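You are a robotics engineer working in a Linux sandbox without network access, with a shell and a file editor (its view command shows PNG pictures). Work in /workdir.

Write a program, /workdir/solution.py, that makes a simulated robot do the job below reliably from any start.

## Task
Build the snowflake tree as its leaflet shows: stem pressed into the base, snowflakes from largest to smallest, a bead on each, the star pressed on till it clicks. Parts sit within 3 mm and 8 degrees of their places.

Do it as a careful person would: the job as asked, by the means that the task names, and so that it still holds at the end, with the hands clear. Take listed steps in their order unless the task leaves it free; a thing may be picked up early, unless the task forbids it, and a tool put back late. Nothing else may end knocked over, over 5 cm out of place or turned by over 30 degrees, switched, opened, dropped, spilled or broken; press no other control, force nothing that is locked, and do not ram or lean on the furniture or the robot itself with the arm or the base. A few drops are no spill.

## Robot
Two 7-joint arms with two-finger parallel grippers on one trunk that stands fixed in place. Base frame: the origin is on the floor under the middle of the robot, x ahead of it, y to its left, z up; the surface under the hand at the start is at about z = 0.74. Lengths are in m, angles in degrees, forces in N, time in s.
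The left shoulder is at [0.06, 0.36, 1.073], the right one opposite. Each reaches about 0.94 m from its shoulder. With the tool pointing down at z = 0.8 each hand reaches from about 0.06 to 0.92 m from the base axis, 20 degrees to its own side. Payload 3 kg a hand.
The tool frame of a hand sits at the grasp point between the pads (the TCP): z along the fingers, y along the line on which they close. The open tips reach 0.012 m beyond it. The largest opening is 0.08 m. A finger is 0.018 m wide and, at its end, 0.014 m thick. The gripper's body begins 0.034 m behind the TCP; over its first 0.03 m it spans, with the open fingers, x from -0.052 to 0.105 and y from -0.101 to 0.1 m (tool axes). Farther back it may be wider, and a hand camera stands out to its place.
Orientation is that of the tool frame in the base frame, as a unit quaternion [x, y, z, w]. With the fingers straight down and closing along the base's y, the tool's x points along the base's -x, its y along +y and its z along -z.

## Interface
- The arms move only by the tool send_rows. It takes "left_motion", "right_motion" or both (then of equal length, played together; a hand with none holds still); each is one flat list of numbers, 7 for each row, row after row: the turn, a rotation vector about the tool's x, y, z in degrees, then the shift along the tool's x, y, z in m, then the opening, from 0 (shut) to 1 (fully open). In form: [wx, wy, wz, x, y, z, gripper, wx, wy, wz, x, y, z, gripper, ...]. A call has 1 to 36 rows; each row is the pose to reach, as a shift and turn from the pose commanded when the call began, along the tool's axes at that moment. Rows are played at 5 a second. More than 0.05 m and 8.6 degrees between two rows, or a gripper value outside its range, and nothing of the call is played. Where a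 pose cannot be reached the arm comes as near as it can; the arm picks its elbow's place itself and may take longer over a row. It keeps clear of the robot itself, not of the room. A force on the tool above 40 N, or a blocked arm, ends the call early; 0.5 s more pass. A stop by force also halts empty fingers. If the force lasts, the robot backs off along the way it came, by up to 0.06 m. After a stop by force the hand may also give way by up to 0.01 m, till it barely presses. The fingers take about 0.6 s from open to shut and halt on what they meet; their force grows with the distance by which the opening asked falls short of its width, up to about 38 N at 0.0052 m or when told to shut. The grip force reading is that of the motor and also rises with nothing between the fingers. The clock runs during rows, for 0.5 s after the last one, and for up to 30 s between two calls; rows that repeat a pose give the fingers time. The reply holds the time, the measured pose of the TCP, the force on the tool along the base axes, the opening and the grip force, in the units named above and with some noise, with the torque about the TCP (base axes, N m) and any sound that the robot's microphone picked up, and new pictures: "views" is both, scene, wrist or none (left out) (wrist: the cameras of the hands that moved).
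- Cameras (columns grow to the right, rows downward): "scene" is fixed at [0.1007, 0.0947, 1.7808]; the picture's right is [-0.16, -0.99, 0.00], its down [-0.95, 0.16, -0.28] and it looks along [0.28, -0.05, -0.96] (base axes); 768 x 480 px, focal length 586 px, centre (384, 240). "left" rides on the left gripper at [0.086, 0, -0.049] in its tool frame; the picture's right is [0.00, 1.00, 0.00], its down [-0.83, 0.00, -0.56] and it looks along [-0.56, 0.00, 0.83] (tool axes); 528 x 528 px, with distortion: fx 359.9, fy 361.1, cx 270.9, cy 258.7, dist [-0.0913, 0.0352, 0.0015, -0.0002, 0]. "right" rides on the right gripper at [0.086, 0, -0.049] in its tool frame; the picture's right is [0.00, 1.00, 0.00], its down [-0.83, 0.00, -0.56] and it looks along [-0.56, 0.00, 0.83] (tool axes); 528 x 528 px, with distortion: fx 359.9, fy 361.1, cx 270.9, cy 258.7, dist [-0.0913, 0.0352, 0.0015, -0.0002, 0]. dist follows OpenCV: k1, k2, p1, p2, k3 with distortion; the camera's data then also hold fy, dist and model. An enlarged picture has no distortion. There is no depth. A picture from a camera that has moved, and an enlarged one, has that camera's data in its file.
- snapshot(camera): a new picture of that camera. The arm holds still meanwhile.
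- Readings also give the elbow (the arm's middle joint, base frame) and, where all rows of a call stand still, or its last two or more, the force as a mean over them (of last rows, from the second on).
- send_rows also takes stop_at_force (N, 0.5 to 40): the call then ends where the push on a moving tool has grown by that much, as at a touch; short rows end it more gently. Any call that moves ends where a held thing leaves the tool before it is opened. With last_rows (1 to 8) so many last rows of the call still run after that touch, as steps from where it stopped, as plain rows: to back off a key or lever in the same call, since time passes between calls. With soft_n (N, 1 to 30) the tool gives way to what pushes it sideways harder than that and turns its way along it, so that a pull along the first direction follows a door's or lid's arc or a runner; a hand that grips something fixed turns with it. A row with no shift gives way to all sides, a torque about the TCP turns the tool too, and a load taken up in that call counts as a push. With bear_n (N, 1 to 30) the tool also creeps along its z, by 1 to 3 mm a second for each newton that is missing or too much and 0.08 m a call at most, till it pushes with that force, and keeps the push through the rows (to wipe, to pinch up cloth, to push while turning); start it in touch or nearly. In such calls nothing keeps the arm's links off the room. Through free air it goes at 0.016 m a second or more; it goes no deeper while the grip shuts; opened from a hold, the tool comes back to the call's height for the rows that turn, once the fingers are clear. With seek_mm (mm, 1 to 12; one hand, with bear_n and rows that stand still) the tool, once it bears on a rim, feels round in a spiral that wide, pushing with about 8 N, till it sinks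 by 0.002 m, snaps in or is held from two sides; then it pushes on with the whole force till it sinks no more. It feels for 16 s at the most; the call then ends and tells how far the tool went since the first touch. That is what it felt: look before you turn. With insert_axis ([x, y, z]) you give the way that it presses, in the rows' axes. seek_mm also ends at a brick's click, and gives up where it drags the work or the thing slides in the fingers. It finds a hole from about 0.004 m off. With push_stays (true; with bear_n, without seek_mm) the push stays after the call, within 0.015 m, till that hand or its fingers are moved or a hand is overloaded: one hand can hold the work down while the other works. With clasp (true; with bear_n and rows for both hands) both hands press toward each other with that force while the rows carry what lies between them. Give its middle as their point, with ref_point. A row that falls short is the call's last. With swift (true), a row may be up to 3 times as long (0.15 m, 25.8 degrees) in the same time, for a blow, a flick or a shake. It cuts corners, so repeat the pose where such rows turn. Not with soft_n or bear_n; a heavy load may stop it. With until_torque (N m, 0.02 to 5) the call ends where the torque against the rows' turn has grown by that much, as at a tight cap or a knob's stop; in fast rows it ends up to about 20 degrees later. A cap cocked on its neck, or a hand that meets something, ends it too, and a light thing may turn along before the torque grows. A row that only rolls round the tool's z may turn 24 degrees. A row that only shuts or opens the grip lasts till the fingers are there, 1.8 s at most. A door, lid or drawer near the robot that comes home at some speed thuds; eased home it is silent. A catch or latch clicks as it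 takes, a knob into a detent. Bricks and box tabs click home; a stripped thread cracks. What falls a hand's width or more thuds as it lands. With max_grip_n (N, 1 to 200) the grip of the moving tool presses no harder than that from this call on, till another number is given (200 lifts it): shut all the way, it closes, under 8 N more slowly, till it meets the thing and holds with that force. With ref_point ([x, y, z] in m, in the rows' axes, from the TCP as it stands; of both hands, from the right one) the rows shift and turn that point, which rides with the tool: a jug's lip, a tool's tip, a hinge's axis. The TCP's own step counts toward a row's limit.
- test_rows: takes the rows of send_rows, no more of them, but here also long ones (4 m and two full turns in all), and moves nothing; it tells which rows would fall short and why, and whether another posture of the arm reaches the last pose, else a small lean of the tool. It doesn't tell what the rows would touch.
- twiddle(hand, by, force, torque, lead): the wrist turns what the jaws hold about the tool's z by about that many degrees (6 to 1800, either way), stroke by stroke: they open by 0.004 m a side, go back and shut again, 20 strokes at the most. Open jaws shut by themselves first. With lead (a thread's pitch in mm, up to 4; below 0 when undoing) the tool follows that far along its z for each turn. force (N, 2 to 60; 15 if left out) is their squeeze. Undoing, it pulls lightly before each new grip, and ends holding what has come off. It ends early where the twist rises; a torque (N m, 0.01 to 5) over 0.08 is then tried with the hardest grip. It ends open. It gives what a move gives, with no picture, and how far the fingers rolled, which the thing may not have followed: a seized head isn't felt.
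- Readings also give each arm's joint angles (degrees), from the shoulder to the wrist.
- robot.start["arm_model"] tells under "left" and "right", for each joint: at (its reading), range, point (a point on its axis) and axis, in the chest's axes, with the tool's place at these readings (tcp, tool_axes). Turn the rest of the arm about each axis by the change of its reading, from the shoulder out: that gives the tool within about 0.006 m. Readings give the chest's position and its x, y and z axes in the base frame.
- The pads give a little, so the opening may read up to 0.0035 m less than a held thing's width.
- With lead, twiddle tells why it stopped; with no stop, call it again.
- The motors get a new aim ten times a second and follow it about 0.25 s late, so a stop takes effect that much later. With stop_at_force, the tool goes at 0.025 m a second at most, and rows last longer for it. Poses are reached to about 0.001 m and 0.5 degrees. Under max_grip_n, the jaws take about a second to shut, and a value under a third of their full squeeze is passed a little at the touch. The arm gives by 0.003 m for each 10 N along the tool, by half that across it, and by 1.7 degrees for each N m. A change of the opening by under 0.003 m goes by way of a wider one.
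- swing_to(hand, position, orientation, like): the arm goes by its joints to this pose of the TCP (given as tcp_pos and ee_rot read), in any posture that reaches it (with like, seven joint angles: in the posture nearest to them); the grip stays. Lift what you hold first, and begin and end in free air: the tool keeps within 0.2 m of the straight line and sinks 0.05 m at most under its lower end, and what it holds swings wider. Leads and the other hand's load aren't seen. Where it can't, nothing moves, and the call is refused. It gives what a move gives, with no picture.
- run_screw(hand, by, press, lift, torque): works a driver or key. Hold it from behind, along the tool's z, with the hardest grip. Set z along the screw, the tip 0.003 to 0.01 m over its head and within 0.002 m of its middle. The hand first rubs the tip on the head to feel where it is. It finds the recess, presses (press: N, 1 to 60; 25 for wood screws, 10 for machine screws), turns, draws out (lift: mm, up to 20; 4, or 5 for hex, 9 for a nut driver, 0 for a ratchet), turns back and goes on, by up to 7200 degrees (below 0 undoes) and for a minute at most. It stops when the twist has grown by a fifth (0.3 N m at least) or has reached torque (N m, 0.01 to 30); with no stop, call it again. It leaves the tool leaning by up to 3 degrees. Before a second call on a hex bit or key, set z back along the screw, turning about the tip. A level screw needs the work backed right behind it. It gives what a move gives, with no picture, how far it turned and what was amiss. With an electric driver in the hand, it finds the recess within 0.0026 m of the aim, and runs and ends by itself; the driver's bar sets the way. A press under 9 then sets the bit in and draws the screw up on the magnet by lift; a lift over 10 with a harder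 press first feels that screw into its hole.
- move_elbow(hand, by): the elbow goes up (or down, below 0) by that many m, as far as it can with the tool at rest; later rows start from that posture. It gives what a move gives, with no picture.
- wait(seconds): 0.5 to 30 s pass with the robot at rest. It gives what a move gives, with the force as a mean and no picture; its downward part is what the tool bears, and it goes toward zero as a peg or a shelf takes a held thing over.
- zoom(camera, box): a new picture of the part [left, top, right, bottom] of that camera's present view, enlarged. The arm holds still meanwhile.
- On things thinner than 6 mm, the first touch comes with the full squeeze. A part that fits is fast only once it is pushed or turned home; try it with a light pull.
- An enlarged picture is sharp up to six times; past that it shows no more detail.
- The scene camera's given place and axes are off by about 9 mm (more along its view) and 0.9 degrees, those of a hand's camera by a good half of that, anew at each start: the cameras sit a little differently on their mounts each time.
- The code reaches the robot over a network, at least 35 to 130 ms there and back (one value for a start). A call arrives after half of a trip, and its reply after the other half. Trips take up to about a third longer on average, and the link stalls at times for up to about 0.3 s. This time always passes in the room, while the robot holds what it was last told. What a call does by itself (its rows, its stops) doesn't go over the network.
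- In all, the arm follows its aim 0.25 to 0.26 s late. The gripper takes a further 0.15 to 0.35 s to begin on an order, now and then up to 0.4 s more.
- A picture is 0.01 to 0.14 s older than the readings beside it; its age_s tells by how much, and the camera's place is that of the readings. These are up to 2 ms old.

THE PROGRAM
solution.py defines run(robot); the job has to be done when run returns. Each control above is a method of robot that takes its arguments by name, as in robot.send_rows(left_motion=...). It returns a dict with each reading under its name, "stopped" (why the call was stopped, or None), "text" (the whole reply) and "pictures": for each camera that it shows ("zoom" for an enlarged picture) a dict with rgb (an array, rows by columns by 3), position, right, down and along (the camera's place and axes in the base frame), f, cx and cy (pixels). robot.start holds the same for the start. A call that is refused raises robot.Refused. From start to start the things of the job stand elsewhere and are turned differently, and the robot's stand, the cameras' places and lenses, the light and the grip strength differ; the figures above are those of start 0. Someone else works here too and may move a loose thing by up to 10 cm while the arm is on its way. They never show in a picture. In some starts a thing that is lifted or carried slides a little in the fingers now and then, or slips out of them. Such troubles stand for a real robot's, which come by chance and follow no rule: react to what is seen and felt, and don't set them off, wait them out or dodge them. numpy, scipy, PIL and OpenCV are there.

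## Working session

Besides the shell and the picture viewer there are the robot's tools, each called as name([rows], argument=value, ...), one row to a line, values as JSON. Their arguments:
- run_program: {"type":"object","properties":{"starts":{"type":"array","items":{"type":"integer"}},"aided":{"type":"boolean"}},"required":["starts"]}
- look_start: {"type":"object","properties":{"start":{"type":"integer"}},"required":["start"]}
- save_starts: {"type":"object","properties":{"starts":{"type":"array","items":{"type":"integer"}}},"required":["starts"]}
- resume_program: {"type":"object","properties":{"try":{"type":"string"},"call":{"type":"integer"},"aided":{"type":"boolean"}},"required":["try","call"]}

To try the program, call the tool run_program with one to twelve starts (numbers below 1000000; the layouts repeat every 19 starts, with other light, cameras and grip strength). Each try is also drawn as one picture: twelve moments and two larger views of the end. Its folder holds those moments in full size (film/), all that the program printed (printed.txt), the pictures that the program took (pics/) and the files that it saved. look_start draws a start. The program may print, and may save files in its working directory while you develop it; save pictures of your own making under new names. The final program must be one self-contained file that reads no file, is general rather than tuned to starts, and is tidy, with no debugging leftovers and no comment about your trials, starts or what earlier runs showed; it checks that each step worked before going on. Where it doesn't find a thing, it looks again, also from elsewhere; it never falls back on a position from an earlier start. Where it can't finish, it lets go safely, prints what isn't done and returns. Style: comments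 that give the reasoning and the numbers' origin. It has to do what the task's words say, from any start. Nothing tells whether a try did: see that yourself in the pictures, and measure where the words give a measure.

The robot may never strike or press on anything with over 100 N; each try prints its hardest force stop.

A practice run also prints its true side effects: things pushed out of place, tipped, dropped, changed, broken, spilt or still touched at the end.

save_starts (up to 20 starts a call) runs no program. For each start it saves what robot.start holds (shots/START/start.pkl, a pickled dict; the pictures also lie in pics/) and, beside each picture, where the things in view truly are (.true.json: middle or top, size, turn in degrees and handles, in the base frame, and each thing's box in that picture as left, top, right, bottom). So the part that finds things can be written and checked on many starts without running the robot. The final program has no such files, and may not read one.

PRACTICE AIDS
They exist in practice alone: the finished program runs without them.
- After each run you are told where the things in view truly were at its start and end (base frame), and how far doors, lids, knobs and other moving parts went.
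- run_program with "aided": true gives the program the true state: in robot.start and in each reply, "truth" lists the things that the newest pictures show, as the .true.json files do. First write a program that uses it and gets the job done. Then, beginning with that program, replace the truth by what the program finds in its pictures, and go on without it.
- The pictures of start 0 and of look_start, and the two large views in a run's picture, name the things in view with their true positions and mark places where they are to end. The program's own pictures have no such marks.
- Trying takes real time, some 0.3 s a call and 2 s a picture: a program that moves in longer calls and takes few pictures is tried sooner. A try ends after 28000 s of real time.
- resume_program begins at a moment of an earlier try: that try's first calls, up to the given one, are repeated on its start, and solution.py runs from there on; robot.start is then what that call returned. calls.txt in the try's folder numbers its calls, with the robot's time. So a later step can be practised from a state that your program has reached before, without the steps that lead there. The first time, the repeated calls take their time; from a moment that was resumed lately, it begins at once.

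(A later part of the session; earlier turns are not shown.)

```bash
cd /workdir; cat dev/p8_job.py | head -420
```

```text
# ------------------------------------------------------------------ the job

TRIES = 10
GRIP_FORCE = {"flake": 25, "bead": 15, "stem": 200, "star": 200}  # 200 is no limit: these two are pressed


def seat_of(shape, level=0):
    """A part's place in the tree's frame. The collar is 24 mm high, a flake 4 mm and a bead 15 mm.

    The leaflet's view from above has the green flakes' tips and the star along the mat, and the white
    flakes' tips between the green ones.
    """
    height = {"stem": 0.0, "flake": 0.026 + 0.019 * level, "bead": 0.0355 + 0.019 * level, "star": 0.193}[shape.kind]
    return pose(turn_about("z", 90 if shape.colour in ("green", "gold") else 0), UP * height)


def askew(shape, seat):
    """How far a flake or the star is turned from the way that the leaflet shows."""
    return wrapped(bearing(seat[:3, 0]) - bearing(seat_of(shape)[:3, 0]), shape.step) if shape.step else 0.0


def entry_of(shape, level=0):
    """How far over its seat a part is when it just meets the base or the stem's tip."""
    return -STEM.bottom if shape is STEM else STEM.top - seat_of(shape, level)[2, 3] - shape.bottom


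STEPS = ([("stem", STEM, 0)] + [(f"{shape.kind} {level + 1}", shape, level) for level, flake in enumerate(FLAKES)
                                for shape in (flake, BEAD)] + [("star", STAR, 0)])
FINISHED_TREE = alone(BASE) + [(shape, seat_of(shape, level)) for _, shape, level in STEPS[:-1]]


class Builder(Scout):
    """Handles the parts, and sets right what goes wrong with them."""

    def __init__(self, robot):
        super().__init__(robot)
        self.troubles = Mishap, robot.Refused
        self.plan = None  # the one under way
        self.failed = []  # those that ended in a mishap
        self.handy = []  # beads that can wait where they lie
        self.home = None  # where the tree belongs while it is moved aside

    @property
    def steps_left(self):
        return STEPS[max(len(self.world.built) - 1, 0):]

    @property
    def clicked(self):
        return bool(self.sounds) and self.sounds[-1] != "pop"

    # ---- taking and carrying

    def choose(self, parts, target):
        """A plan for the nearest of these parts that can be set down quietly, else for any; or None."""
        loud = None
        for part in sorted(parts, key=lambda part: apart(part.place[:3, 3], target.seat[:3, 3])):
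            for plan in plans(self.arms, part, self.world.heights(part), target, self.failed)[:8]:
                if self.reaches(plan.arm, shifted(plan.hand, UP * 0.06), plan.hand,
                                shifted(plan.end, UP * (target.most_fall + 0.03)), shifted(plan.end, UP * plan.fall)):
                    if plan.fall < QUIET_FALL + 0.005:
                        return plan
                    loud = loud or plan
                    break
        return loud

    def grip(self, plan):
        """Shut the fingers on the part. False if it has shifted so far that the grip has to be chosen anew."""
        self.plan = plan
        part, arm, hand, shape = plan.part, plan.arm, plan.hand, plan.part.shape
        placing = np.linalg.inv(hand) @ part.place
        above = UP * max(0.04, apply(part.place, shape.corners)[:, 2].max() + 0.027 - hand[2, 3])
        self.go(arm, hand, above[2])
        arm.set_fingers(plan.width + SLACK)
        shift, turn = self.inspect(arm, part)
        if shift > 0.003 or turn > 12:
            return False
        if shape is BEAD:
            hand = shifted(hand, part.place[:3, 3] - apply(hand, placing[:3, 3]))
        else:
            hand = part.place @ np.linalg.inv(placing)
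        arm.settle(shifted(hand, above))
        # Slowly where a finger could meet the mat or the table, which do not give.
        touched = arm.feel_to(shifted(hand, UP * 0.015), 0.004) or arm.leant or arm.feel_to(hand, 0.0012)
        if arm.leant or touched and arm.hand[2, 3] > hand[2, 3] + 0.003:
            raise Mishap("the hand met something on the way down")
        arm.settle(pose(hand[:3, :3], [*hand[:2, 3], np.clip(arm.hand[2, 3], hand[2, 3], hand[2, 3] + 0.001)]))
        if not self.is_still_there(arm, part):
            arm.line(shifted(arm.hand, above))
            self.failed.append(plan)
            return False
        tips = apply(hand, finger_skin(round(arm.gap * 1000)))[:, 2].min()
        if shape is not BEAD and tips < self.world.level_at(hand[:3, 3]) + TIP_ROOM + 0.001:
            # A thin part that lies on the ground needs every millimetre of the pads: feel for the ground.
            arm.feel_to(shifted(hand, -UP * 2 * TIP_ROOM), 0.0007)
            arm.line(shifted(arm.hand, UP * 0.0005))
        arm.set_fingers(0.0, GRIP_FORCE[shape.kind])
        least = BEAD.top - BEAD.bottom if shape is BEAD else plan.width
        if not least - 0.0045 < arm.gap < plan.width + 0.003:  # the pads give by up to 3.5 mm
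            raise Mishap(f"the fingers closed to {arm.gap * 1000:.0f} mm, not on its {plan.width * 1000:.0f} mm")
        arm.load = Load(part, np.linalg.inv(arm.hand) @ part.place, arm.gap, arm.hand)
        if shape.kind != "flake":  # closing draws the part into the middle between the pads
            arm.load.placing[1, 3] -= arm.load.placing[1, 3] if shape is BEAD else arm.load.held_point[1]
        if shape is BEAD and arm.gap < least + 0.001:  # by its flat ends
            arm.load.placing[:3, :3] = turn_about("x", 90)
        self.world.forget(part)
        return True

    def pick(self, plan):
        """Grip the part and lift it off its post. False if the grip has to be chosen anew."""
        if not self.grip(plan):
            return False
        arm = plan.arm
        if arm.line(shifted(arm.hand, UP * 0.025), 0.005, stop_at_force=12):
            arm.line(arm.load.taken_at, 0.005, stop_at_force=12)
            arm.set_fingers(plan.width + SLACK)
            raise Mishap("it does not come free")
        return True

    def show_star(self, arm):
        """The hand's own camera sees only the star's edge, so turn its face to the parked camera for a look."""
        straight = arm.hand
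        face = bearing((straight @ arm.load.placing)[:3, 1])
        away = wrapped(bearing(self.other(arm).hand[:3, 3] - straight[:3, 3]) - face, 180)
        turned = pose(turn_about("z", away - np.clip(away, -35, 35)) @ straight[:3, :3], straight[:3, 3])
        if arm.strain(turned) < np.inf:
            arm.line(turned)
        points = framing(STAR, arm.hand @ arm.load.placing)
        self.inspect_load(arm, [self.watch(arm, points), arm.look(points)])
        arm.line(straight)

    def bring(self, arm, target_of, entry, at_tree=True):
        """Hold the load true over its seat, 4 mm above where it starts to engage (`entry` over the seat).

        Returns the hand pose that seats it and how far above that the hand has to stop.
        """
        load = arm.load

        def aim(**costs):
            _, hand, fall = target_of().best_hand(arm, load.shape, load.placing, load.gap + 0.001, arm.hand, **costs)
            if hand is None:
                raise Mishap("it lies in the fingers so that it cannot be seated")
            return hand, fall

        def look(below):
            points = framing(load.shape, arm.hand @ load.placing)
            if load.shape is STEM:  # its foot matters, and the base's hole
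                points = points[STEM.corners[:, 2] < 0.03]
            points = np.vstack([points, points - UP * below])
            views = [arm.look(points)]
            if load.shape is STAR or arm.hand[2, 2] > -0.6:  # the hand's own camera then sees too little
                views.append(self.watch(arm, points))
            self.inspect_load(arm, views)
            return views

        for _ in range(3):
            hand, fall = aim()
            self.go(arm, shifted(hand, UP * fall), entry + 0.018 - fall)
            if load.shape is STAR and abs(load.placing[1, 1]) > 0.7:
                self.show_star(arm)
            views = look(0.03)
            if not at_tree or self.inspect_tree(views):
                break
            arm.line(shifted(arm.hand, UP * 0.03))
            self.find_tree_again()
        else:
            raise Mishap("the tree cannot be made out under it")
        for _ in range(6):
            hand, fall = aim(cost_per_degree=1)  # now that it is there, the hand keeps its heading if it can
            shift, turn = difference(arm.hand @ load.placing, shifted(hand, UP * (entry + 0.004)) @ load.placing)
            if shift < 0.0012 and turn < (4 if load.shape is BEAD else 2):
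                return hand, fall
            if turn > 5:  # a large turn swings the part down, so it is made higher up
                arm.line(shifted(hand, UP * (entry + 0.018)))
            arm.settle(shifted(hand, UP * (entry + 0.004)), 0.0006)
            look(0.01)
        raise Mishap("it does not stay put in the fingers")

    def let_go(self, arm, above):
        """Open, and draw the hand straight up to that height."""
        hooks = arm.load and arm.load.shape is STAR and arm.hand[2, 2] > -0.98
        arm.set_fingers(min(arm.gap + SLACK, FULL_OPENING))
        if hooks:  # a leaning finger may lie under one of the star's points, so it goes back the way it points
            arm.line(arm.hand @ pose(place=-UP * 0.04), 0.008)
        arm.line(shifted(arm.hand, UP * max(above - arm.hand[2, 3], 0.0)), 0.015)

    # ---- putting parts on the tree

    def tree_target(self, shape, level=0):
        """The seat, moved under the stem's tip as that sways."""
        world = self.world
        # A threaded part may be let go once it is 15 mm down the stem.
        most_fall = 0.002 if shape in (STEM, STAR) else entry_of(shape, level) - 0.015
        return Target(shifted(world.tree @ seat_of(shape, level), world.sway), world.heights(), most_fall)

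    def thread(self, arm, level):
        """Thread the load on the stem, take it down as far as the hand can go and let go."""
        world, load, shape = self.world, arm.load, arm.load.shape
        entry = entry_of(shape, level)
        for _ in range(4):
            hand, fall = self.bring(arm, lambda: self.tree_target(shape, level), entry)
            # On the tip it would tilt in the fingers under less force than can be felt, so look as well.
            stopped = arm.line(shifted(hand, UP * (entry - 0.010)), 0.002, stop_at_force=TOUCH)
            shift, turn = self.inspect_load(arm, [arm.look(framing(shape, arm.hand @ load.placing))])
            if not stopped and shift < 0.003 and turn < (12 if shape is BEAD else 5):
                break
            arm.line(shifted(arm.hand, UP * 0.025), 0.005)
        else:
            raise Mishap("it does not go onto the stem")
        # The way down ends on the upright, which also sets a swaying stem straight.
        arm.feel_to(shifted(hand, UP * max(fall, 0.001) - world.sway), 0.004)
        self.let_go(arm, world.tree[2, 3] + STEM.top + 0.045)

    def press(self, arm, height):
        """The click comes at 8 to 15 N. The arm gives 3 mm for each 10 N, so it aims well under the seat's height."""
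        for force in (16, 24, 32):
            if not self.clicked:
                arm.line(shifted(arm.hand, UP * (height - 0.012 - arm.hand[2, 3])), 0.0007, stop_at_force=force)

    def press_home(self, arm):
        """Press the stem into the base, or the star onto the stem, till it clicks."""
        world, shape = self.world, arm.load.shape
        entry = entry_of(shape)
        for _ in range(4):
            hand, _ = self.bring(arm, lambda: self.tree_target(shape), entry)
            arm.line(shifted(hand, UP * 0.002), 0.001, stop_at_force=TOUCH + 1)
            if arm.hand[2, 3] - hand[2, 3] > entry - 0.005:  # on the rim: feel round for the hole
                arm.send([arm.hand] * 5, bear_n=8, seek_mm=3, insert_axis=(-UP @ arm.hand[:3, :3]).tolist())
            if arm.hand[2, 3] - hand[2, 3] < entry - 0.005:
                self.press(arm, hand[2, 3])
            if self.clicked:
                break
            arm.line(shifted(hand, UP * (entry + 0.018)), 0.004)
        else:
            raise Mishap("it does not click home")
        self.let_go_upright(arm)

    def let_go_upright(self, arm, turn=0.0):
        """Bring the held stem or star over the base's hole, turn it by so much, and let go."""
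        world, load = self.world, arm.load
        held = apply(arm.hand, load.held_point)
        upright = pose(turn_about("z", turn), [*world.tree[:2, 3], held[2]]) @ shifted(arm.hand, -held)
        arm.line(upright, 0.001, stop_at_force=8)
        world.sway = np.zeros(3)
        self.let_go(arm, (world.tree @ seat_of(load.shape))[2, 3] + load.shape.top + 0.045)

    def check_seat(self, views):
        """Look for the next part on the tree. True if it is there: then it counts as built, or as loose if amiss."""
        world, (name, shape, level) = self.world, self.steps_left[0]
        seat = seat_of(shape, level)
        place, quality = fit(alone(bare_stem(0.024) if shape is STEM else shape), world.swayed_tree @ seat, views,
                             [3, 3, 8, 1.5, 1.5, 4], spins(10, 20, 30) if shape.step else (), reach=0.006)
        found = np.linalg.inv(world.swayed_tree @ seat) @ place
        if quality < GOOD_FIT or apart(found[:3, 3], (0, 0)) > 0.005 or found[2, 3] < -0.006:
            return False
        # A part in its seat measures up to 2.5 mm and 3 degrees off.
        if self.clicked if shape in (STEM, STAR) else found[2, 3] < 0.005 and angle_between(found[:3, 2], UP) < 6:
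            world.built.append((shape, seat @ pose(turn_about("z", bearing(found[:3, 0]) if shape.step else 0))))
        else:
            print(f"{name}: it is on the tree, but not in its seat")
            world.loose.append(Part(self.plan.part.name, shape, place))
        return True

    def put_on(self):
        """One try at putting the next part on the tree."""
        world, (name, shape, level) = self.world, self.steps_left[0]
        if all(part.shape is not shape for part in world.loose):
            self.sweep()
        parts = [part for part in world.loose if part.shape is shape]
        if not parts:
            raise GiveUp(f"{name} is not found")
        if shape.kind == "flake" and any(self.set_aside([cover]) for cover in world.lying_on(parts[0])):
            return
        plan = self.choose(parts, self.tree_target(shape, level))
        if plan is None:
            if not (self.set_aside(parts) or self.move_tree_off(parts)):
                raise GiveUp(f"no hand can bring {name} to the tree")
        elif self.pick(plan):
            arm = plan.arm
            self.sounds.clear()
            if shape in (STEM, STAR):
                self.press_home(arm)
            else:
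                self.thread(arm, level)
            points = np.vstack([framing(shape, world.tree @ seat_of(shape, level)),
                                apply(world.tree, ring(0.01, STEM.top))])
            views = [arm.look(points)] + ([self.watch(arm, points)] if shape is STAR else [])
            if not self.check_seat(views):
                raise Mishap("it is not seen in its seat")
            if shape is not STAR:
                self.inspect_tree(views)

    # ---- the finishing touches

    def straighten(self):
        """Take the tree by its star and stand it upright, with the star fast and facing as the leaflet shows."""
        seat = self.world.built[-1][1]
        plan = self.choose([Part("tree", STAR, self.world.swayed_tree @ seat)], self.tree_target(STAR))
        if plan and self.grip(plan):
            self.press(plan.arm, plan.arm.hand[2, 3])
            self.let_go_upright(plan.arm, -askew(STAR, seat))

    def turn_flake(self, shape, seat):
        """Take a tip of a flake on the tree between the fingers, as in a fork, and lead it round to its place."""
        place, room = self.world.swayed_tree @ seat, widened(self.world.heights(built=alone(BASE)), 0.01)
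        width = 0.29 * shape.radius  # of the diamond, which begins at 0.66 of the radius
        # Leaning by 45 degrees, with their leading corner level with the flake, the fingers pass the flakes
        # above and below it with 4 mm to spare.
        corner, back = pose(place=[0.009, 0, -0.012]), pose(place=-UP * 0.05)
        forks = [pose(hand_turn(tip, -45), towards(tip) * (0.66 * shape.radius + 0.003)) @ corner
                 for tip in range(0, 360, 60)]
        for arm, fork in sorted(itertools.product(self.arms, forks), key=lambda way: way[0].strain(place @ way[1])):
            arc = [place @ pose(turn_about("z", turn)) @ fork for turn in np.linspace(0, -askew(shape, seat), 12)]
            if all(arm.strain(hand) < 5 and arm.rise_needed(hand, room, 0.03) < 0 for hand in arc) \
                    and self.reaches(arm, arc[0] @ back, arc[0], arc[-1]):
                self.go(arm, arc[0] @ back)
                arm.set_fingers(width + 0.007)
                arm.settle(arc[0] @ pose(place=-UP * 0.025))
                if not arm.feel_to(arc[0], 0.002):
                    arm.settle(arc[0])
                    arm.set_fingers(width + 0.001)  # squeezing the diamond's wedge would push the tree away
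                    arm.send(arc + arc[-1:], stop_at_force=TOUCH + 2)
                    arm.set_fingers(width + 0.007)
                arm.line(arm.hand @ back, 0.005)
                return
        raise GiveUp("no hand gets at a flake that has been knocked round")

    def true_up(self):
        """One round of checking the finished tree and setting it right. True if nothing was amiss.

        The job allows 3 mm and 8 degrees, of which a third is left for the errors of measuring. The stem's
        play in the base alone is 3 mm at the star, and a part that falls on the tree may turn a flake.
        """
        world = self.world
        try:
            self.inspect_finished()
        except Mishap:
            self.find_tree_again()
            return False
        turned = [(shape, seat) for shape, seat in world.built if abs(askew(shape, seat)) > 5.3]
        if np.linalg.norm(world.sway) > 0.0016 or not self.clicked or turned and turned[-1][0] is STAR:
            self.straighten()
        elif turned:
            self.turn_flake(*turned[0])  # those above it may turn along, so the lowest comes first
        else:
            return True
        return False

    # ---- moving parts about, and setting mishaps right

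    def free_seat(self, shape, side):
        """A place on the mat with room for the flat part and the fingers, before the tree and toward that side."""
        world = self.world
        turn, lift = rests(shape)[-1][:2]
        room = world.room_on_mat(world.heights() + within(world.tree[:3, 3], 0.1))
        handy = world.tree[:2, 3] + [-0.11, 0.1 * np.sign(side[1] - world.tree[1, 3])]
        costs = np.linalg.norm(CELL_PLACES - handy, axis=-1) + 20 * np.maximum(shape.radius + 0.025 - room, 0)
        return pose(turn, [*CELL_PLACES.reshape(-1, 2)[np.argmin(costs)], world.mat[2, 3] + lift])

    def aside_target(self, part):
        """A bead that is tipped by less than 44 degrees drops onto its flat end, and a tipped star onto its face."""
        seat, heights = self.free_seat(part.shape, part.place[:3, 3]), self.world.heights(part)
        if part.shape is not STAR:
            return Target(seat, heights, 0.008, (0, 20, 35, 90) if part.shape is BEAD else (0,))

        def cost_from(place):
            found = plans(self.arms, Part(part.name, STAR, place), heights, self.tree_target(STAR))
            return found[0].cost if found else np.inf

        # A hand has to lean far over a lying star's top to seat it, so it matters which way that points.
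        seats = [pose(turn_about("z", turn) @ seat[:3, :3], seat[:3, 3]) for turn in range(0, 360, 30)]
        return Target(min(seats, key=cost_from), heights, 0.04, (0, 30, 60))

    def set_aside(self, parts):
        """Move one of these parts to where it is easier to bring to the tree. False if no hand gets at any."""
        target = self.aside_target(parts[0])
        plan = None if parts[0].shape is STEM else self.choose(parts, target)  # a stem is no easier elsewhere
        if plan and self.pick(plan):
            hand, fall = self.bring(plan.arm, lambda: target, target.most_fall, at_tree=False)
            plan.arm.feel_to(shifted(hand, UP * max(fall - TIP_ROOM, 0.0005)), 0.0012)
            self.let_go(plan.arm, plan.arm.hand[2, 3] + 0.05)
            self.find_again(plan.part, plan.arm)
        return plan is not None

    def move_tree(self, spot):
        """Lift the tree 5 mm by its stem or star, and set it down there. False if no hand can."""
        world = self.world
        shape = STEM if self.steps_left else STAR
        top = Part("tree", shape, world.swayed_tree @ seat_of(shape))
        way = (spot - world.tree[:3, 3]) * [1, 1, 0]
        plan = self.choose([top], Target(shifted(top.place, way), world.heights(built=[]), 0.002))
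        if plan and self.grip(plan):
            arm, taken_at = plan.arm, plan.arm.hand
            for offset in (UP * 0.005, way + UP * 0.005, way):
                arm.line(shifted(taken_at, offset), 0.003, stop_at_force=10)
            world.tree[:2, 3] += (arm.hand - taken_at)[:2, 3]
            self.let_go(arm, top.place[2, 3] + shape.top + 0.045)
            self.find_tree_again()
        return plan is not None

    def move_tree_off(self, parts):
        """Make room for hand and forearm at a part that has fallen close to the tree. False if that is no help."""
        world, start = self.world, self.world.tree[:3, 3].copy()
        part = min(parts, key=lambda part: apart(part.place[:3, 3], start))
        if len(world.built) < 2 or apart(part.place[:3, 3], start) < 0.01:
            return False
        room = world.room_on_mat(world.heights(part, built=[]))
        needed = min(FLAKES[0].radius + 0.005, room[cell_of(start)] - CELL)
        target = self.aside_target(part)
        ways = [towards(way) * distance for distance in (0.06, 0.11) for way in range(0, 360, 30)]
        for way in sorted(ways, key=lambda way: -apart(start + way, part.place[:3, 3])):
            moved = [(shape, shifted(seat, way @ world.tree[:3, :3])) for shape, seat in world.built]
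            if (room[cell_of(np.linspace(start, start + way, 20))].min() >= needed
                    and plans(self.arms, part, world.heights(part, moved), target)):
                self.home = start if self.home is None else self.home
                if self.move_tree(start + way):
                    return True
        return False

    def make_room(self):
        """Move the beads that could not be reached once the whole tree stands beside them."""
```

```bash
cd /workdir; sed -n 420,520p dev/p8_job.py; cat dev/p7_scout.py
```

```text
        """Move the beads that could not be reached once the whole tree stands beside them."""
        world = self.world
        for _ in range(TRIES):
            target = self.tree_target(BEAD, len(FLAKES) - 1)
            beads = [part for part in world.loose if part.shape is BEAD and part not in self.handy]
            boxed_in = [part for part in beads
                        if not plans(self.arms, part, world.heights(part, FINISHED_TREE), target)]
            self.handy += [part for part in beads if part not in boxed_in]
            if not boxed_in:
                return
            with self.mending():
                if not self.set_aside(boxed_in):  # their turn may come while the tree is low
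                    self.handy += boxed_in

    def put_down(self, arm):
        """Lower the load as it was taken and let go: stem and star onto their holders, the others onto the mat."""
        load, hand = arm.load, arm.load.taken_at
        if load.shape not in (STEM, STAR):
            hand = shifted(hand, (self.free_seat(load.shape, hand[:3, 3]) - hand @ load.placing)[:3, 3])
        self.go(arm, hand, 0.04)
        arm.feel_to(hand, 0.002)

    def free_hand(self, arm):
        """Leave the hand empty and 5 cm over what it worked on."""
        for _ in range(2):
            if arm.load and arm.load.name != "tree":
                with contextlib.suppress(*self.troubles):
                    self.put_down(arm)
                    break
        self.let_go(arm, arm.hand[2, 3] + 0.05)

    @contextlib.contextmanager
    def mending(self):
        """After a mishap in the block, free the hand and find the part again."""
        self.plan = None
        try:
            yield
        except self.troubles as trouble:
            print(f"{self.plan.part.name if self.plan else 'between grips'}: {trouble}")
            if self.plan:
                self.failed.append(self.plan)
                self.free_hand(self.plan.arm)
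                with contextlib.suppress(*self.troubles):
                    self.find_again(self.plan.part, self.plan.arm)

    def find_again(self, part, arm):
        """Look round where the part lay or left the hand, which may be on the tree, and then everywhere."""
        world = self.world
        if part.name == "tree":
            self.find_tree_again()
            return
        spot = part.place[:3, 3] if part in world.loose else arm.hand[:3, 3]
        self.lose(part)
        views = self.look_round(spot, 0.30)
        if part.shape is self.steps_left[0][1] and apart(spot, world.tree[:3, 3]) < 0.1 and self.check_seat(views):
            self.unfound.pop()
        else:
            self.miss_knocked(views, spot)
            self.search(views, within(spot, 0.2))
            self.sweep()

    def build(self):
        self.survey()
        for step in STEPS:
            for _ in range(TRIES):
                if step in self.steps_left:
                    self.make_room()
                    with self.mending():
                        self.put_on()
            if step in self.steps_left:
                raise GiveUp(f"{step[0]} would not go on")
            for _ in range(3):
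                if self.home is not None and apart(self.home, self.world.tree[:3, 3]) > 0.002:
                    with self.mending():
                        self.move_tree(self.home)
            self.home = None
        for _ in range(2 * TRIES):
            with self.mending():
                if self.true_up():
                    return
        raise GiveUp("the finished tree could not be set true")

    def stand_back(self):
        """Leave both hands empty and clear of the work."""
        for arm in sorted(self.arms, key=lambda arm: arm in self.parked):
            with contextlib.suppress(*self.troubles):
                if arm.load:
                    self.free_hand(arm)
                self.park(arm)


def run(robot):
    builder = Builder(robot)
    try:
        builder.build()
        print("The tree is built.")
    except (GiveUp, Mishap, robot.Refused) as reason:
        left = ", ".join(name for name, _, _ in builder.steps_left) or "the last check"
        print(f"Stopped, because {reason}. Not done: {left}.")
    finally:
        builder.stand_back()
# ------------------------------------------------------------------ looking

# Each hand's views for calibration and survey: aim from the mat's middle (y toward the hand's side), distance,
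# heading and lean. Steep and slanting views from opposite sides tell the mat's height from the camera's
# seat; no heading is along the grid, whose thin lines drop out along rows of pixels.
SURVEY = [((0.0, 0.14), 0.40, 200, 25), ((0.0, 0.16), 0.44, 240, -5), ((0.03, 0.16), 0.44, 155, -5),
          ((0.0, 0.08), 0.44, 110, -5), ((0.0, 0.20), 0.38, 65, 34), ((0.02, 0.10), 0.37, 20, 34)]


def framing(shape, place):
    """Points that an enlarged picture has to hold to show the part with a margin."""
    return apply(place, shape.corners * 1.15)


class Scout:
    """Both arms and what they know of the table. One arm works at a time, and the other is parked."""

    def __init__(self, robot):
        readings = dict(robot.start)
        self.sounds = []  # of catches that took or came loose since the last part was picked up
        self.arms = [Arm(robot, side, readings, self.sounds) for side in ("left", "right")]
        self.world = World()
        self.parked = set()
        self.unfound = []  # names and shapes of the parts whose place is not known

    def other(self, arm):
        return self.arms[arm is self.arms[0]]

    def nearer(self, spot):
        """The nearer arm, unless only the other has an empty hand."""
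        return min(self.arms, key=lambda arm: (arm.load is not None, apart(arm.shoulder, spot)))

    def viewpoint(self, arm, aim, distance, heading, lean):
        """The hand pose that has `aim` in the middle of the picture, moved toward easy reach if need be."""
        hand = pose(hand_turn(heading, lean))
        camera = hand @ arm.mount
        hand = shifted(hand, aim - distance * camera[:3, 2] - camera[:3, 3])
        easy = unit((arm.shoulder + [0.45, 0, 0] - hand[:3, 3]) * [1, 1, 0])
        return min((shifted(hand, easy * moved) for moved in np.arange(0, 0.25, 0.02)),
                   key=lambda moved: max(arm.strain(moved), 5))

    def view_from(self, arm, aim, distance, heading, lean):
        """A list of the one view taken from there, or an empty one if the hand cannot get there."""
        hand = self.viewpoint(arm, aim, distance, heading, lean)
        if self.world.mat is not None:
            room = widened(self.world.heights(), 0.02)
            hand = shifted(hand, UP * max(0.0, arm.rise_needed(hand, room, arm.gap) + 0.03))
        if arm.strain(hand) > 5 or not self.reaches(arm, hand):
            return []
        self.go(arm, hand)
        return [arm.look()]

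    def park(self, arm):
        """Out of the other hand's way, with the camera looking at the tree's top from the side."""
        if arm not in self.parked:
            aim = np.array([0.6, 0, 0.95]) if self.world.tree is None else self.world.tree[:3, 3] + UP * 0.15
            sight = aim - (arm.shoulder + [0.33, 0.15 * arm.sign, 0.02])
            lean = angle_between(unit(sight), -UP) - 34  # the camera looks 34 degrees off the fingers
            arm.travel(self.viewpoint(arm, aim, np.linalg.norm(sight), bearing(-sight), -lean), self.world.heights())
            if arm.wound_up and not arm.load:
                arm.unwind()
            self.parked.add(arm)

    def call_up(self, arm):
        """Park the other arm, and this one too if it has to be unwound."""
        self.park(self.other(arm))
        if arm.wound_up and not arm.load:
            self.park(arm)

    def reaches(self, arm, *poses):
        self.call_up(arm)
        return arm.reaches(*poses)

    def go(self, arm, hand, above=0.0):
        """Go to that height above a pose, with the forearm so placed that the hand can go on down to it."""
        self.call_up(arm)
        self.parked.discard(arm)
        arm.travel(shifted(hand, UP * above), self.world.heights(), above)

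    def survey(self):
        """Find the mat, calibrate both cameras on it, map the ground and find the parts."""
        world, views = self.world, []
        height = TABLE_GUESS + MAT_THICKNESS
        for ahead, aside in ((0.58, 0.15), (0.45, 0.3), (0.72, 0.2), (0.6, 0.0)):
            for arm in self.arms:
                for view in self.view_from(arm, np.array([ahead, aside * arm.sign, height]), 0.52, 180, 15):
                    view.learn_cast()
                    views.append(view)
            mat = find_mat(views, height) if views else None
            if mat is not None:
                break
        else:
            raise GiveUp("the mat was not found")
        results = []
        for arm in reversed(self.arms):
            own = []
            for turn in (0, 12):  # a second round, turned a little, if the grid does not fit
                for (ahead, aside), distance, heading, lean in SURVEY:
                    own += self.view_from(arm, apply(mat, [ahead, aside * arm.sign, 0]), distance,
                                          (heading + turn) * arm.sign, lean)
                *result, share = calibrate(own[::-1] if turn else own, arm.lens)
                if share > 0.7:
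                    break
            else:
                raise GiveUp(f"the {arm.side} camera could not be calibrated")
            arm.lens.doubt = 0.0008
            results.append(result)
            views += own
        height, turn = np.mean(results, axis=0)
        mat = pose(turn_about("z", wrapped(turn, 90)), [*mat[:2, 3], height])
        for reach in (0.02, 0.005):  # it was first seen through uncalibrated cameras
            mat = world.mat = fit(alone(MAT), mat, views, [0.01, 0.01, 0.1, 20, 20, 0.01], reach=reach)[0]
        world.ground = map_ground(views, world.mat)
        self.unfound = ([("base", BASE), ("stem", STEM), ("star", STAR)] + [("bead", BEAD)] * 7
                        + [(f"flake {level + 1}", flake) for level, flake in enumerate(FLAKES)])
        self.find_in(views, world.on_mat(CELL_PLACES, 0.15))
        self.sweep()
        if self.unfound:
            raise GiveUp("these were not found: " + ", ".join(name for name, _ in self.unfound))
        for part in world.loose:
            world.note_fixture(part)

    def find_in(self, views, area, support=0.0):
        """Look for the unfound parts in these views, within an area of the map."""
        world = self.world
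        for name, shape in dict.fromkeys(self.unfound if views else ()):
            free = area & (world.ground < world.mat[2, 3] + 0.03)
            for part in world.loose:
                if part.shape.colour == shape.colour:
                    free &= ~within(part.place[:3, 3], 0.015)
            if world.tree is not None:
                free &= ~within(world.tree[:3, 3], 0.012)
            wanted = self.unfound.count((name, shape))
            for place in find_all(shape, views, world, free, wanted, support) if free.any() else ():
                self.unfound.remove((name, shape))
                if shape is BASE:
                    world.tree = pose(world.mat[:3, :3], [*place[:2, 3], world.mat[2, 3] - BASE.bottom])
                    world.built = alone(BASE)
                else:
                    world.loose.append(Part(name, shape, place))

    def look_round(self, spot, distance):
        """Views of a spot from up to four sides."""
        arm = self.nearer(spot)
        aim = np.array([spot[0], spot[1], self.world.mat[2, 3]])
        return [view for heading, lean in ((230, 10), (160, 10), (90, 15), (30, 34))
                for view in self.view_from(arm, aim, distance, heading * arm.sign, lean)]

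    def miss_knocked(self, views, spot):
        """A part that falls may knock others away: those near the spot that are not in their places are unfound."""
        world = self.world
        for part in world.loose:
            if apart(part.place[:3, 3], spot) < 0.12:
                heights = world.blinds(part)
                clear = [view for view in views if view.shows(view.project(part.place[:3, 3]))
                         and in_sight(apply(part.place, part.shape.corners), view.eye, heights).mean() > 0.7]
                place, quality = fit(alone(part.shape), part.place, clear, [3, 3, 5, 2, 2, 1], heights=heights)
                if clear and (quality < GOOD_FIT or difference(place, part.place)[0] > 0.004):
                    self.lose(part)

    def lose(self, part):
        self.world.forget(part)
        self.unfound.append((part.name, part.shape))

    def search(self, views, area):
        """Look for the unfound parts on the ground, and then on top of other things."""
        self.find_in(views, area)
        world = self.world
        tops = np.where(world.ground < world.mat[2, 3] + 0.03, world.heights() - world.mat[2, 3], 0)
        for support in np.arange(0.015, STEM.top, 0.015):
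            that_high = widened((abs(tops - support) < 0.01).astype(np.uint8), 0.02) > 0
            self.find_in(views, area & that_high, support)

    def sweep(self):
        """Look for the unfound parts over the whole mat and the table round it."""
        for ahead, aside in ((0, 0.2), (0, -0.2), (0.15, 0), (-0.12, 0), (0, 0.45), (0, -0.45)):
            if self.unfound:
                spot = apply(self.world.mat, [ahead, aside, 0])
                self.search(self.look_round(spot, 0.40), within(spot, 0.32))

    def find_tree_again(self):
        """The base lies loose, so someone may have moved it, with all that is on it."""
        world = self.world
        top, seat = self.tree_top()[-1]
        area = within(world.tree[:3, 3], 0.13)
        known = world.fixtures.copy()
        world.fixtures[within(world.tree[:3, 3], 0.16)] = world.tree[2, 3] + STEM.top  # it may be anywhere in there
        try:
            views = self.look_round(world.tree[:3, 3], 0.38)
        finally:
            world.fixtures = known
        support = 0.0 if top is BASE else seat[2, 3] - BASE.bottom - 0.008
        fits = [fit(self.tree_top(), pose(world.tree[:3, :3], [*seed[:2, 3], world.tree[2, 3]]), views,
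                    [0.01, 0.01, 3, 5, 5, 0.3]) for seed in sightings(top, views, world, area, 4, support)]
        place, quality = max(fits, key=lambda entry: entry[1], default=(None, 0.0))
        if quality < FAINT_FIT:
            raise Mishap("the tree is not found again")
        world.tree, world.sway = pose(world.tree[:3, :3], [*place[:2, 3], world.tree[2, 3]]), np.zeros(3)

    def look_at(self, arm, part):
        """A list of one enlarged view of a loose part, or an empty one if other things hide two thirds of it."""
        in_view = in_sight(apply(part.place, part.shape.corners), arm.eye_at(arm.hand), self.world.blinds(part))
        return [arm.look(framing(part.shape, part.place))] if in_view.mean() > 0.33 else []

    def inspect(self, arm, part):
        """Refine the part's place from where the hand is; returns how far it was off (m, degrees)."""
        world, shape, before = self.world, part.shape, part.place
        place, views, heights = before, self.look_at(arm, part), world.blinds(part)
        if views and shape is BEAD:  # the way its axis points is plain only from near by
            place, _ = fit(alone(shape), place, views, [8, 8, 8, 5, 5, 1.5], tilts(20, 45, 70, 90),
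                           reach=0.008, heights=heights)
            place = world.grounded(shape, world.rested(shape, shape.upright(place)), views[0].eye)
        if views:  # one view tells little about height and tilt, so these stay nearly as they are
            place, quality = fit(alone(shape), place, views, [1, 1, 8, 5, 5, 0.3], reach=0.008, heights=heights)
            if quality < GOOD_FIT:
                raise Mishap("it is not where it was seen")
            part.place = world.rested(shape, shape.like(before, place))
        return difference(before, part.place)

    def is_still_there(self, arm, part):
        """A last look with the fingers round the part, where it is shaded and may be half hidden."""
        views = self.look_at(arm, part)
        heights = self.world.blinds(part)
        place, quality = fit(alone(part.shape), part.place, views, [1, 1, 3, 2, 2, 0.3], heights=heights)
        return not views or (quality > FAINT_FIT and difference(place, part.place)[0] < 0.0035)

    def watch(self, arm, points):
        """The parked camera's view of what this arm is doing."""
        view = self.other(arm).look(points)
        arm.hide_in(view, HAND_BOXES)
        return view

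    def inspect_load(self, arm, views):
        """Refine how the part lies in the fingers; returns how far it was off (m, degrees)."""
        load, shape = arm.load, arm.load.shape
        guess = arm.hand @ load.placing
        # It turns most easily about the line between the pads. The trial turns move its far end by 8 mm.
        pivot = pose(arm.hand[:3, :3], guess[:3, 3] if shape is BEAD else apply(arm.hand, UP * PAD_MIDDLE))
        lever = np.linalg.norm(apply(guess, shape.corners) - pivot[:3, 3], axis=1).max()
        step = min(11.0, np.degrees(0.008 / lever))
        turns = [np.multiply(axis, way * step) for axis in ((0, 1, 0), (0, 2, 0), (1, 0, 0), (0, 0, 1), (0, 3, 0))
                 for way in (1, -1)]
        along_pads, reach = (1.5, 0.006) if shape is BEAD else (2.5, 0.008)
        place, quality = fit(STEM_OVER_BASE if shape is STEM else alone(shape), guess, views,
                             [4, 8, 4, along_pads, 1, 1.5], turns, pivot, reach)
        if quality < GOOD_FIT:
            raise Mishap("it cannot be made out in the fingers")
        load.placing = np.linalg.inv(arm.hand) @ shape.like(guess, place)
        hide(shape.pieces, place, views)
        return difference(guess, arm.hand @ load.placing)

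    def tree_top(self):
        """What shows of the tree from above: the star or the stem's free end, and the last flake or the base."""
        built = self.world.built
        widest = [entry for entry in built if entry[0].kind in ("base", "flake")][-1]
        if len(built) == 1 or built[-1][0] is STAR:
            return [widest] if len(built) == 1 else [built[-1], widest]
        return alone(bare_stem(max([0.024] + [seat[2, 3] + shape.top for shape, seat in built[2:]]))) + [widest]

    def inspect_tree(self, views):
        """Refine where the empty base stands, or later how the stem sways. False if the tree is not there."""
        world = self.world
        empty = len(world.built) == 1
        place, quality = fit(self.tree_top(), world.swayed_tree, views,
                             [0.01, 0.01, 0.01, 3, 3, 0.3] if empty else [0.5, 0.5, 0.1, 0.5, 0.5, 0.8])
        if quality < (GOOD_FIT if empty else FAINT_FIT):
            return False
        if empty:
            world.tree[:2, 3] = place[:2, 3]
        else:
            world.sway = (apply(place, UP * STEM.top) - world.tree[:3, 3]) * [1, 1, 0]
        return True

    def inspect_finished(self):
        """Measure how the finished tree leans and how star and flakes are turned; each hides some of the next."""
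        world = self.world
        arm, ahead = self.nearer(world.tree[:3, 3]), bearing(world.tree[:3, 0])
        # From above the lean shows best, and from 45 degrees the lower flakes.
        views = [view for height, distance, heading, lean in ((0.19, 0.22, 180, 15), (0.09, 0.28, 205, -11))
                 for view in self.view_from(arm, apply(world.tree, UP * height), distance,
                                            ahead + heading * arm.sign, lean)]
        views.append(self.watch(arm, np.vstack([framing(shape, world.tree @ seat) for shape, seat in world.built[2:]])))
        for index, (shape, seat) in reversed(list(enumerate(world.built))[2:]):
            place = world.swayed_tree @ seat
            if shape.step:
                place, quality = fit(alone(shape), place, views, [1, 1, 8, *[3 if shape is STAR else 1.5] * 2, 1.5],
                                     spins(10, 20, 30))
                if quality < (GOOD_FIT if shape is STAR else FAINT_FIT):
                    raise Mishap(f"a {shape.kind} is not seen on the finished tree")
                world.built[index] = shape, pose(turn_about("z", bearing(place[:3, 0]) - ahead), seat[:3, 3])
            if shape is STAR:
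                world.sway = (place - world.tree)[:3, 3] * [1, 1, 0] * STEM.top / seat[2, 3]
            hide(shape.pieces, place, views, 1)
```

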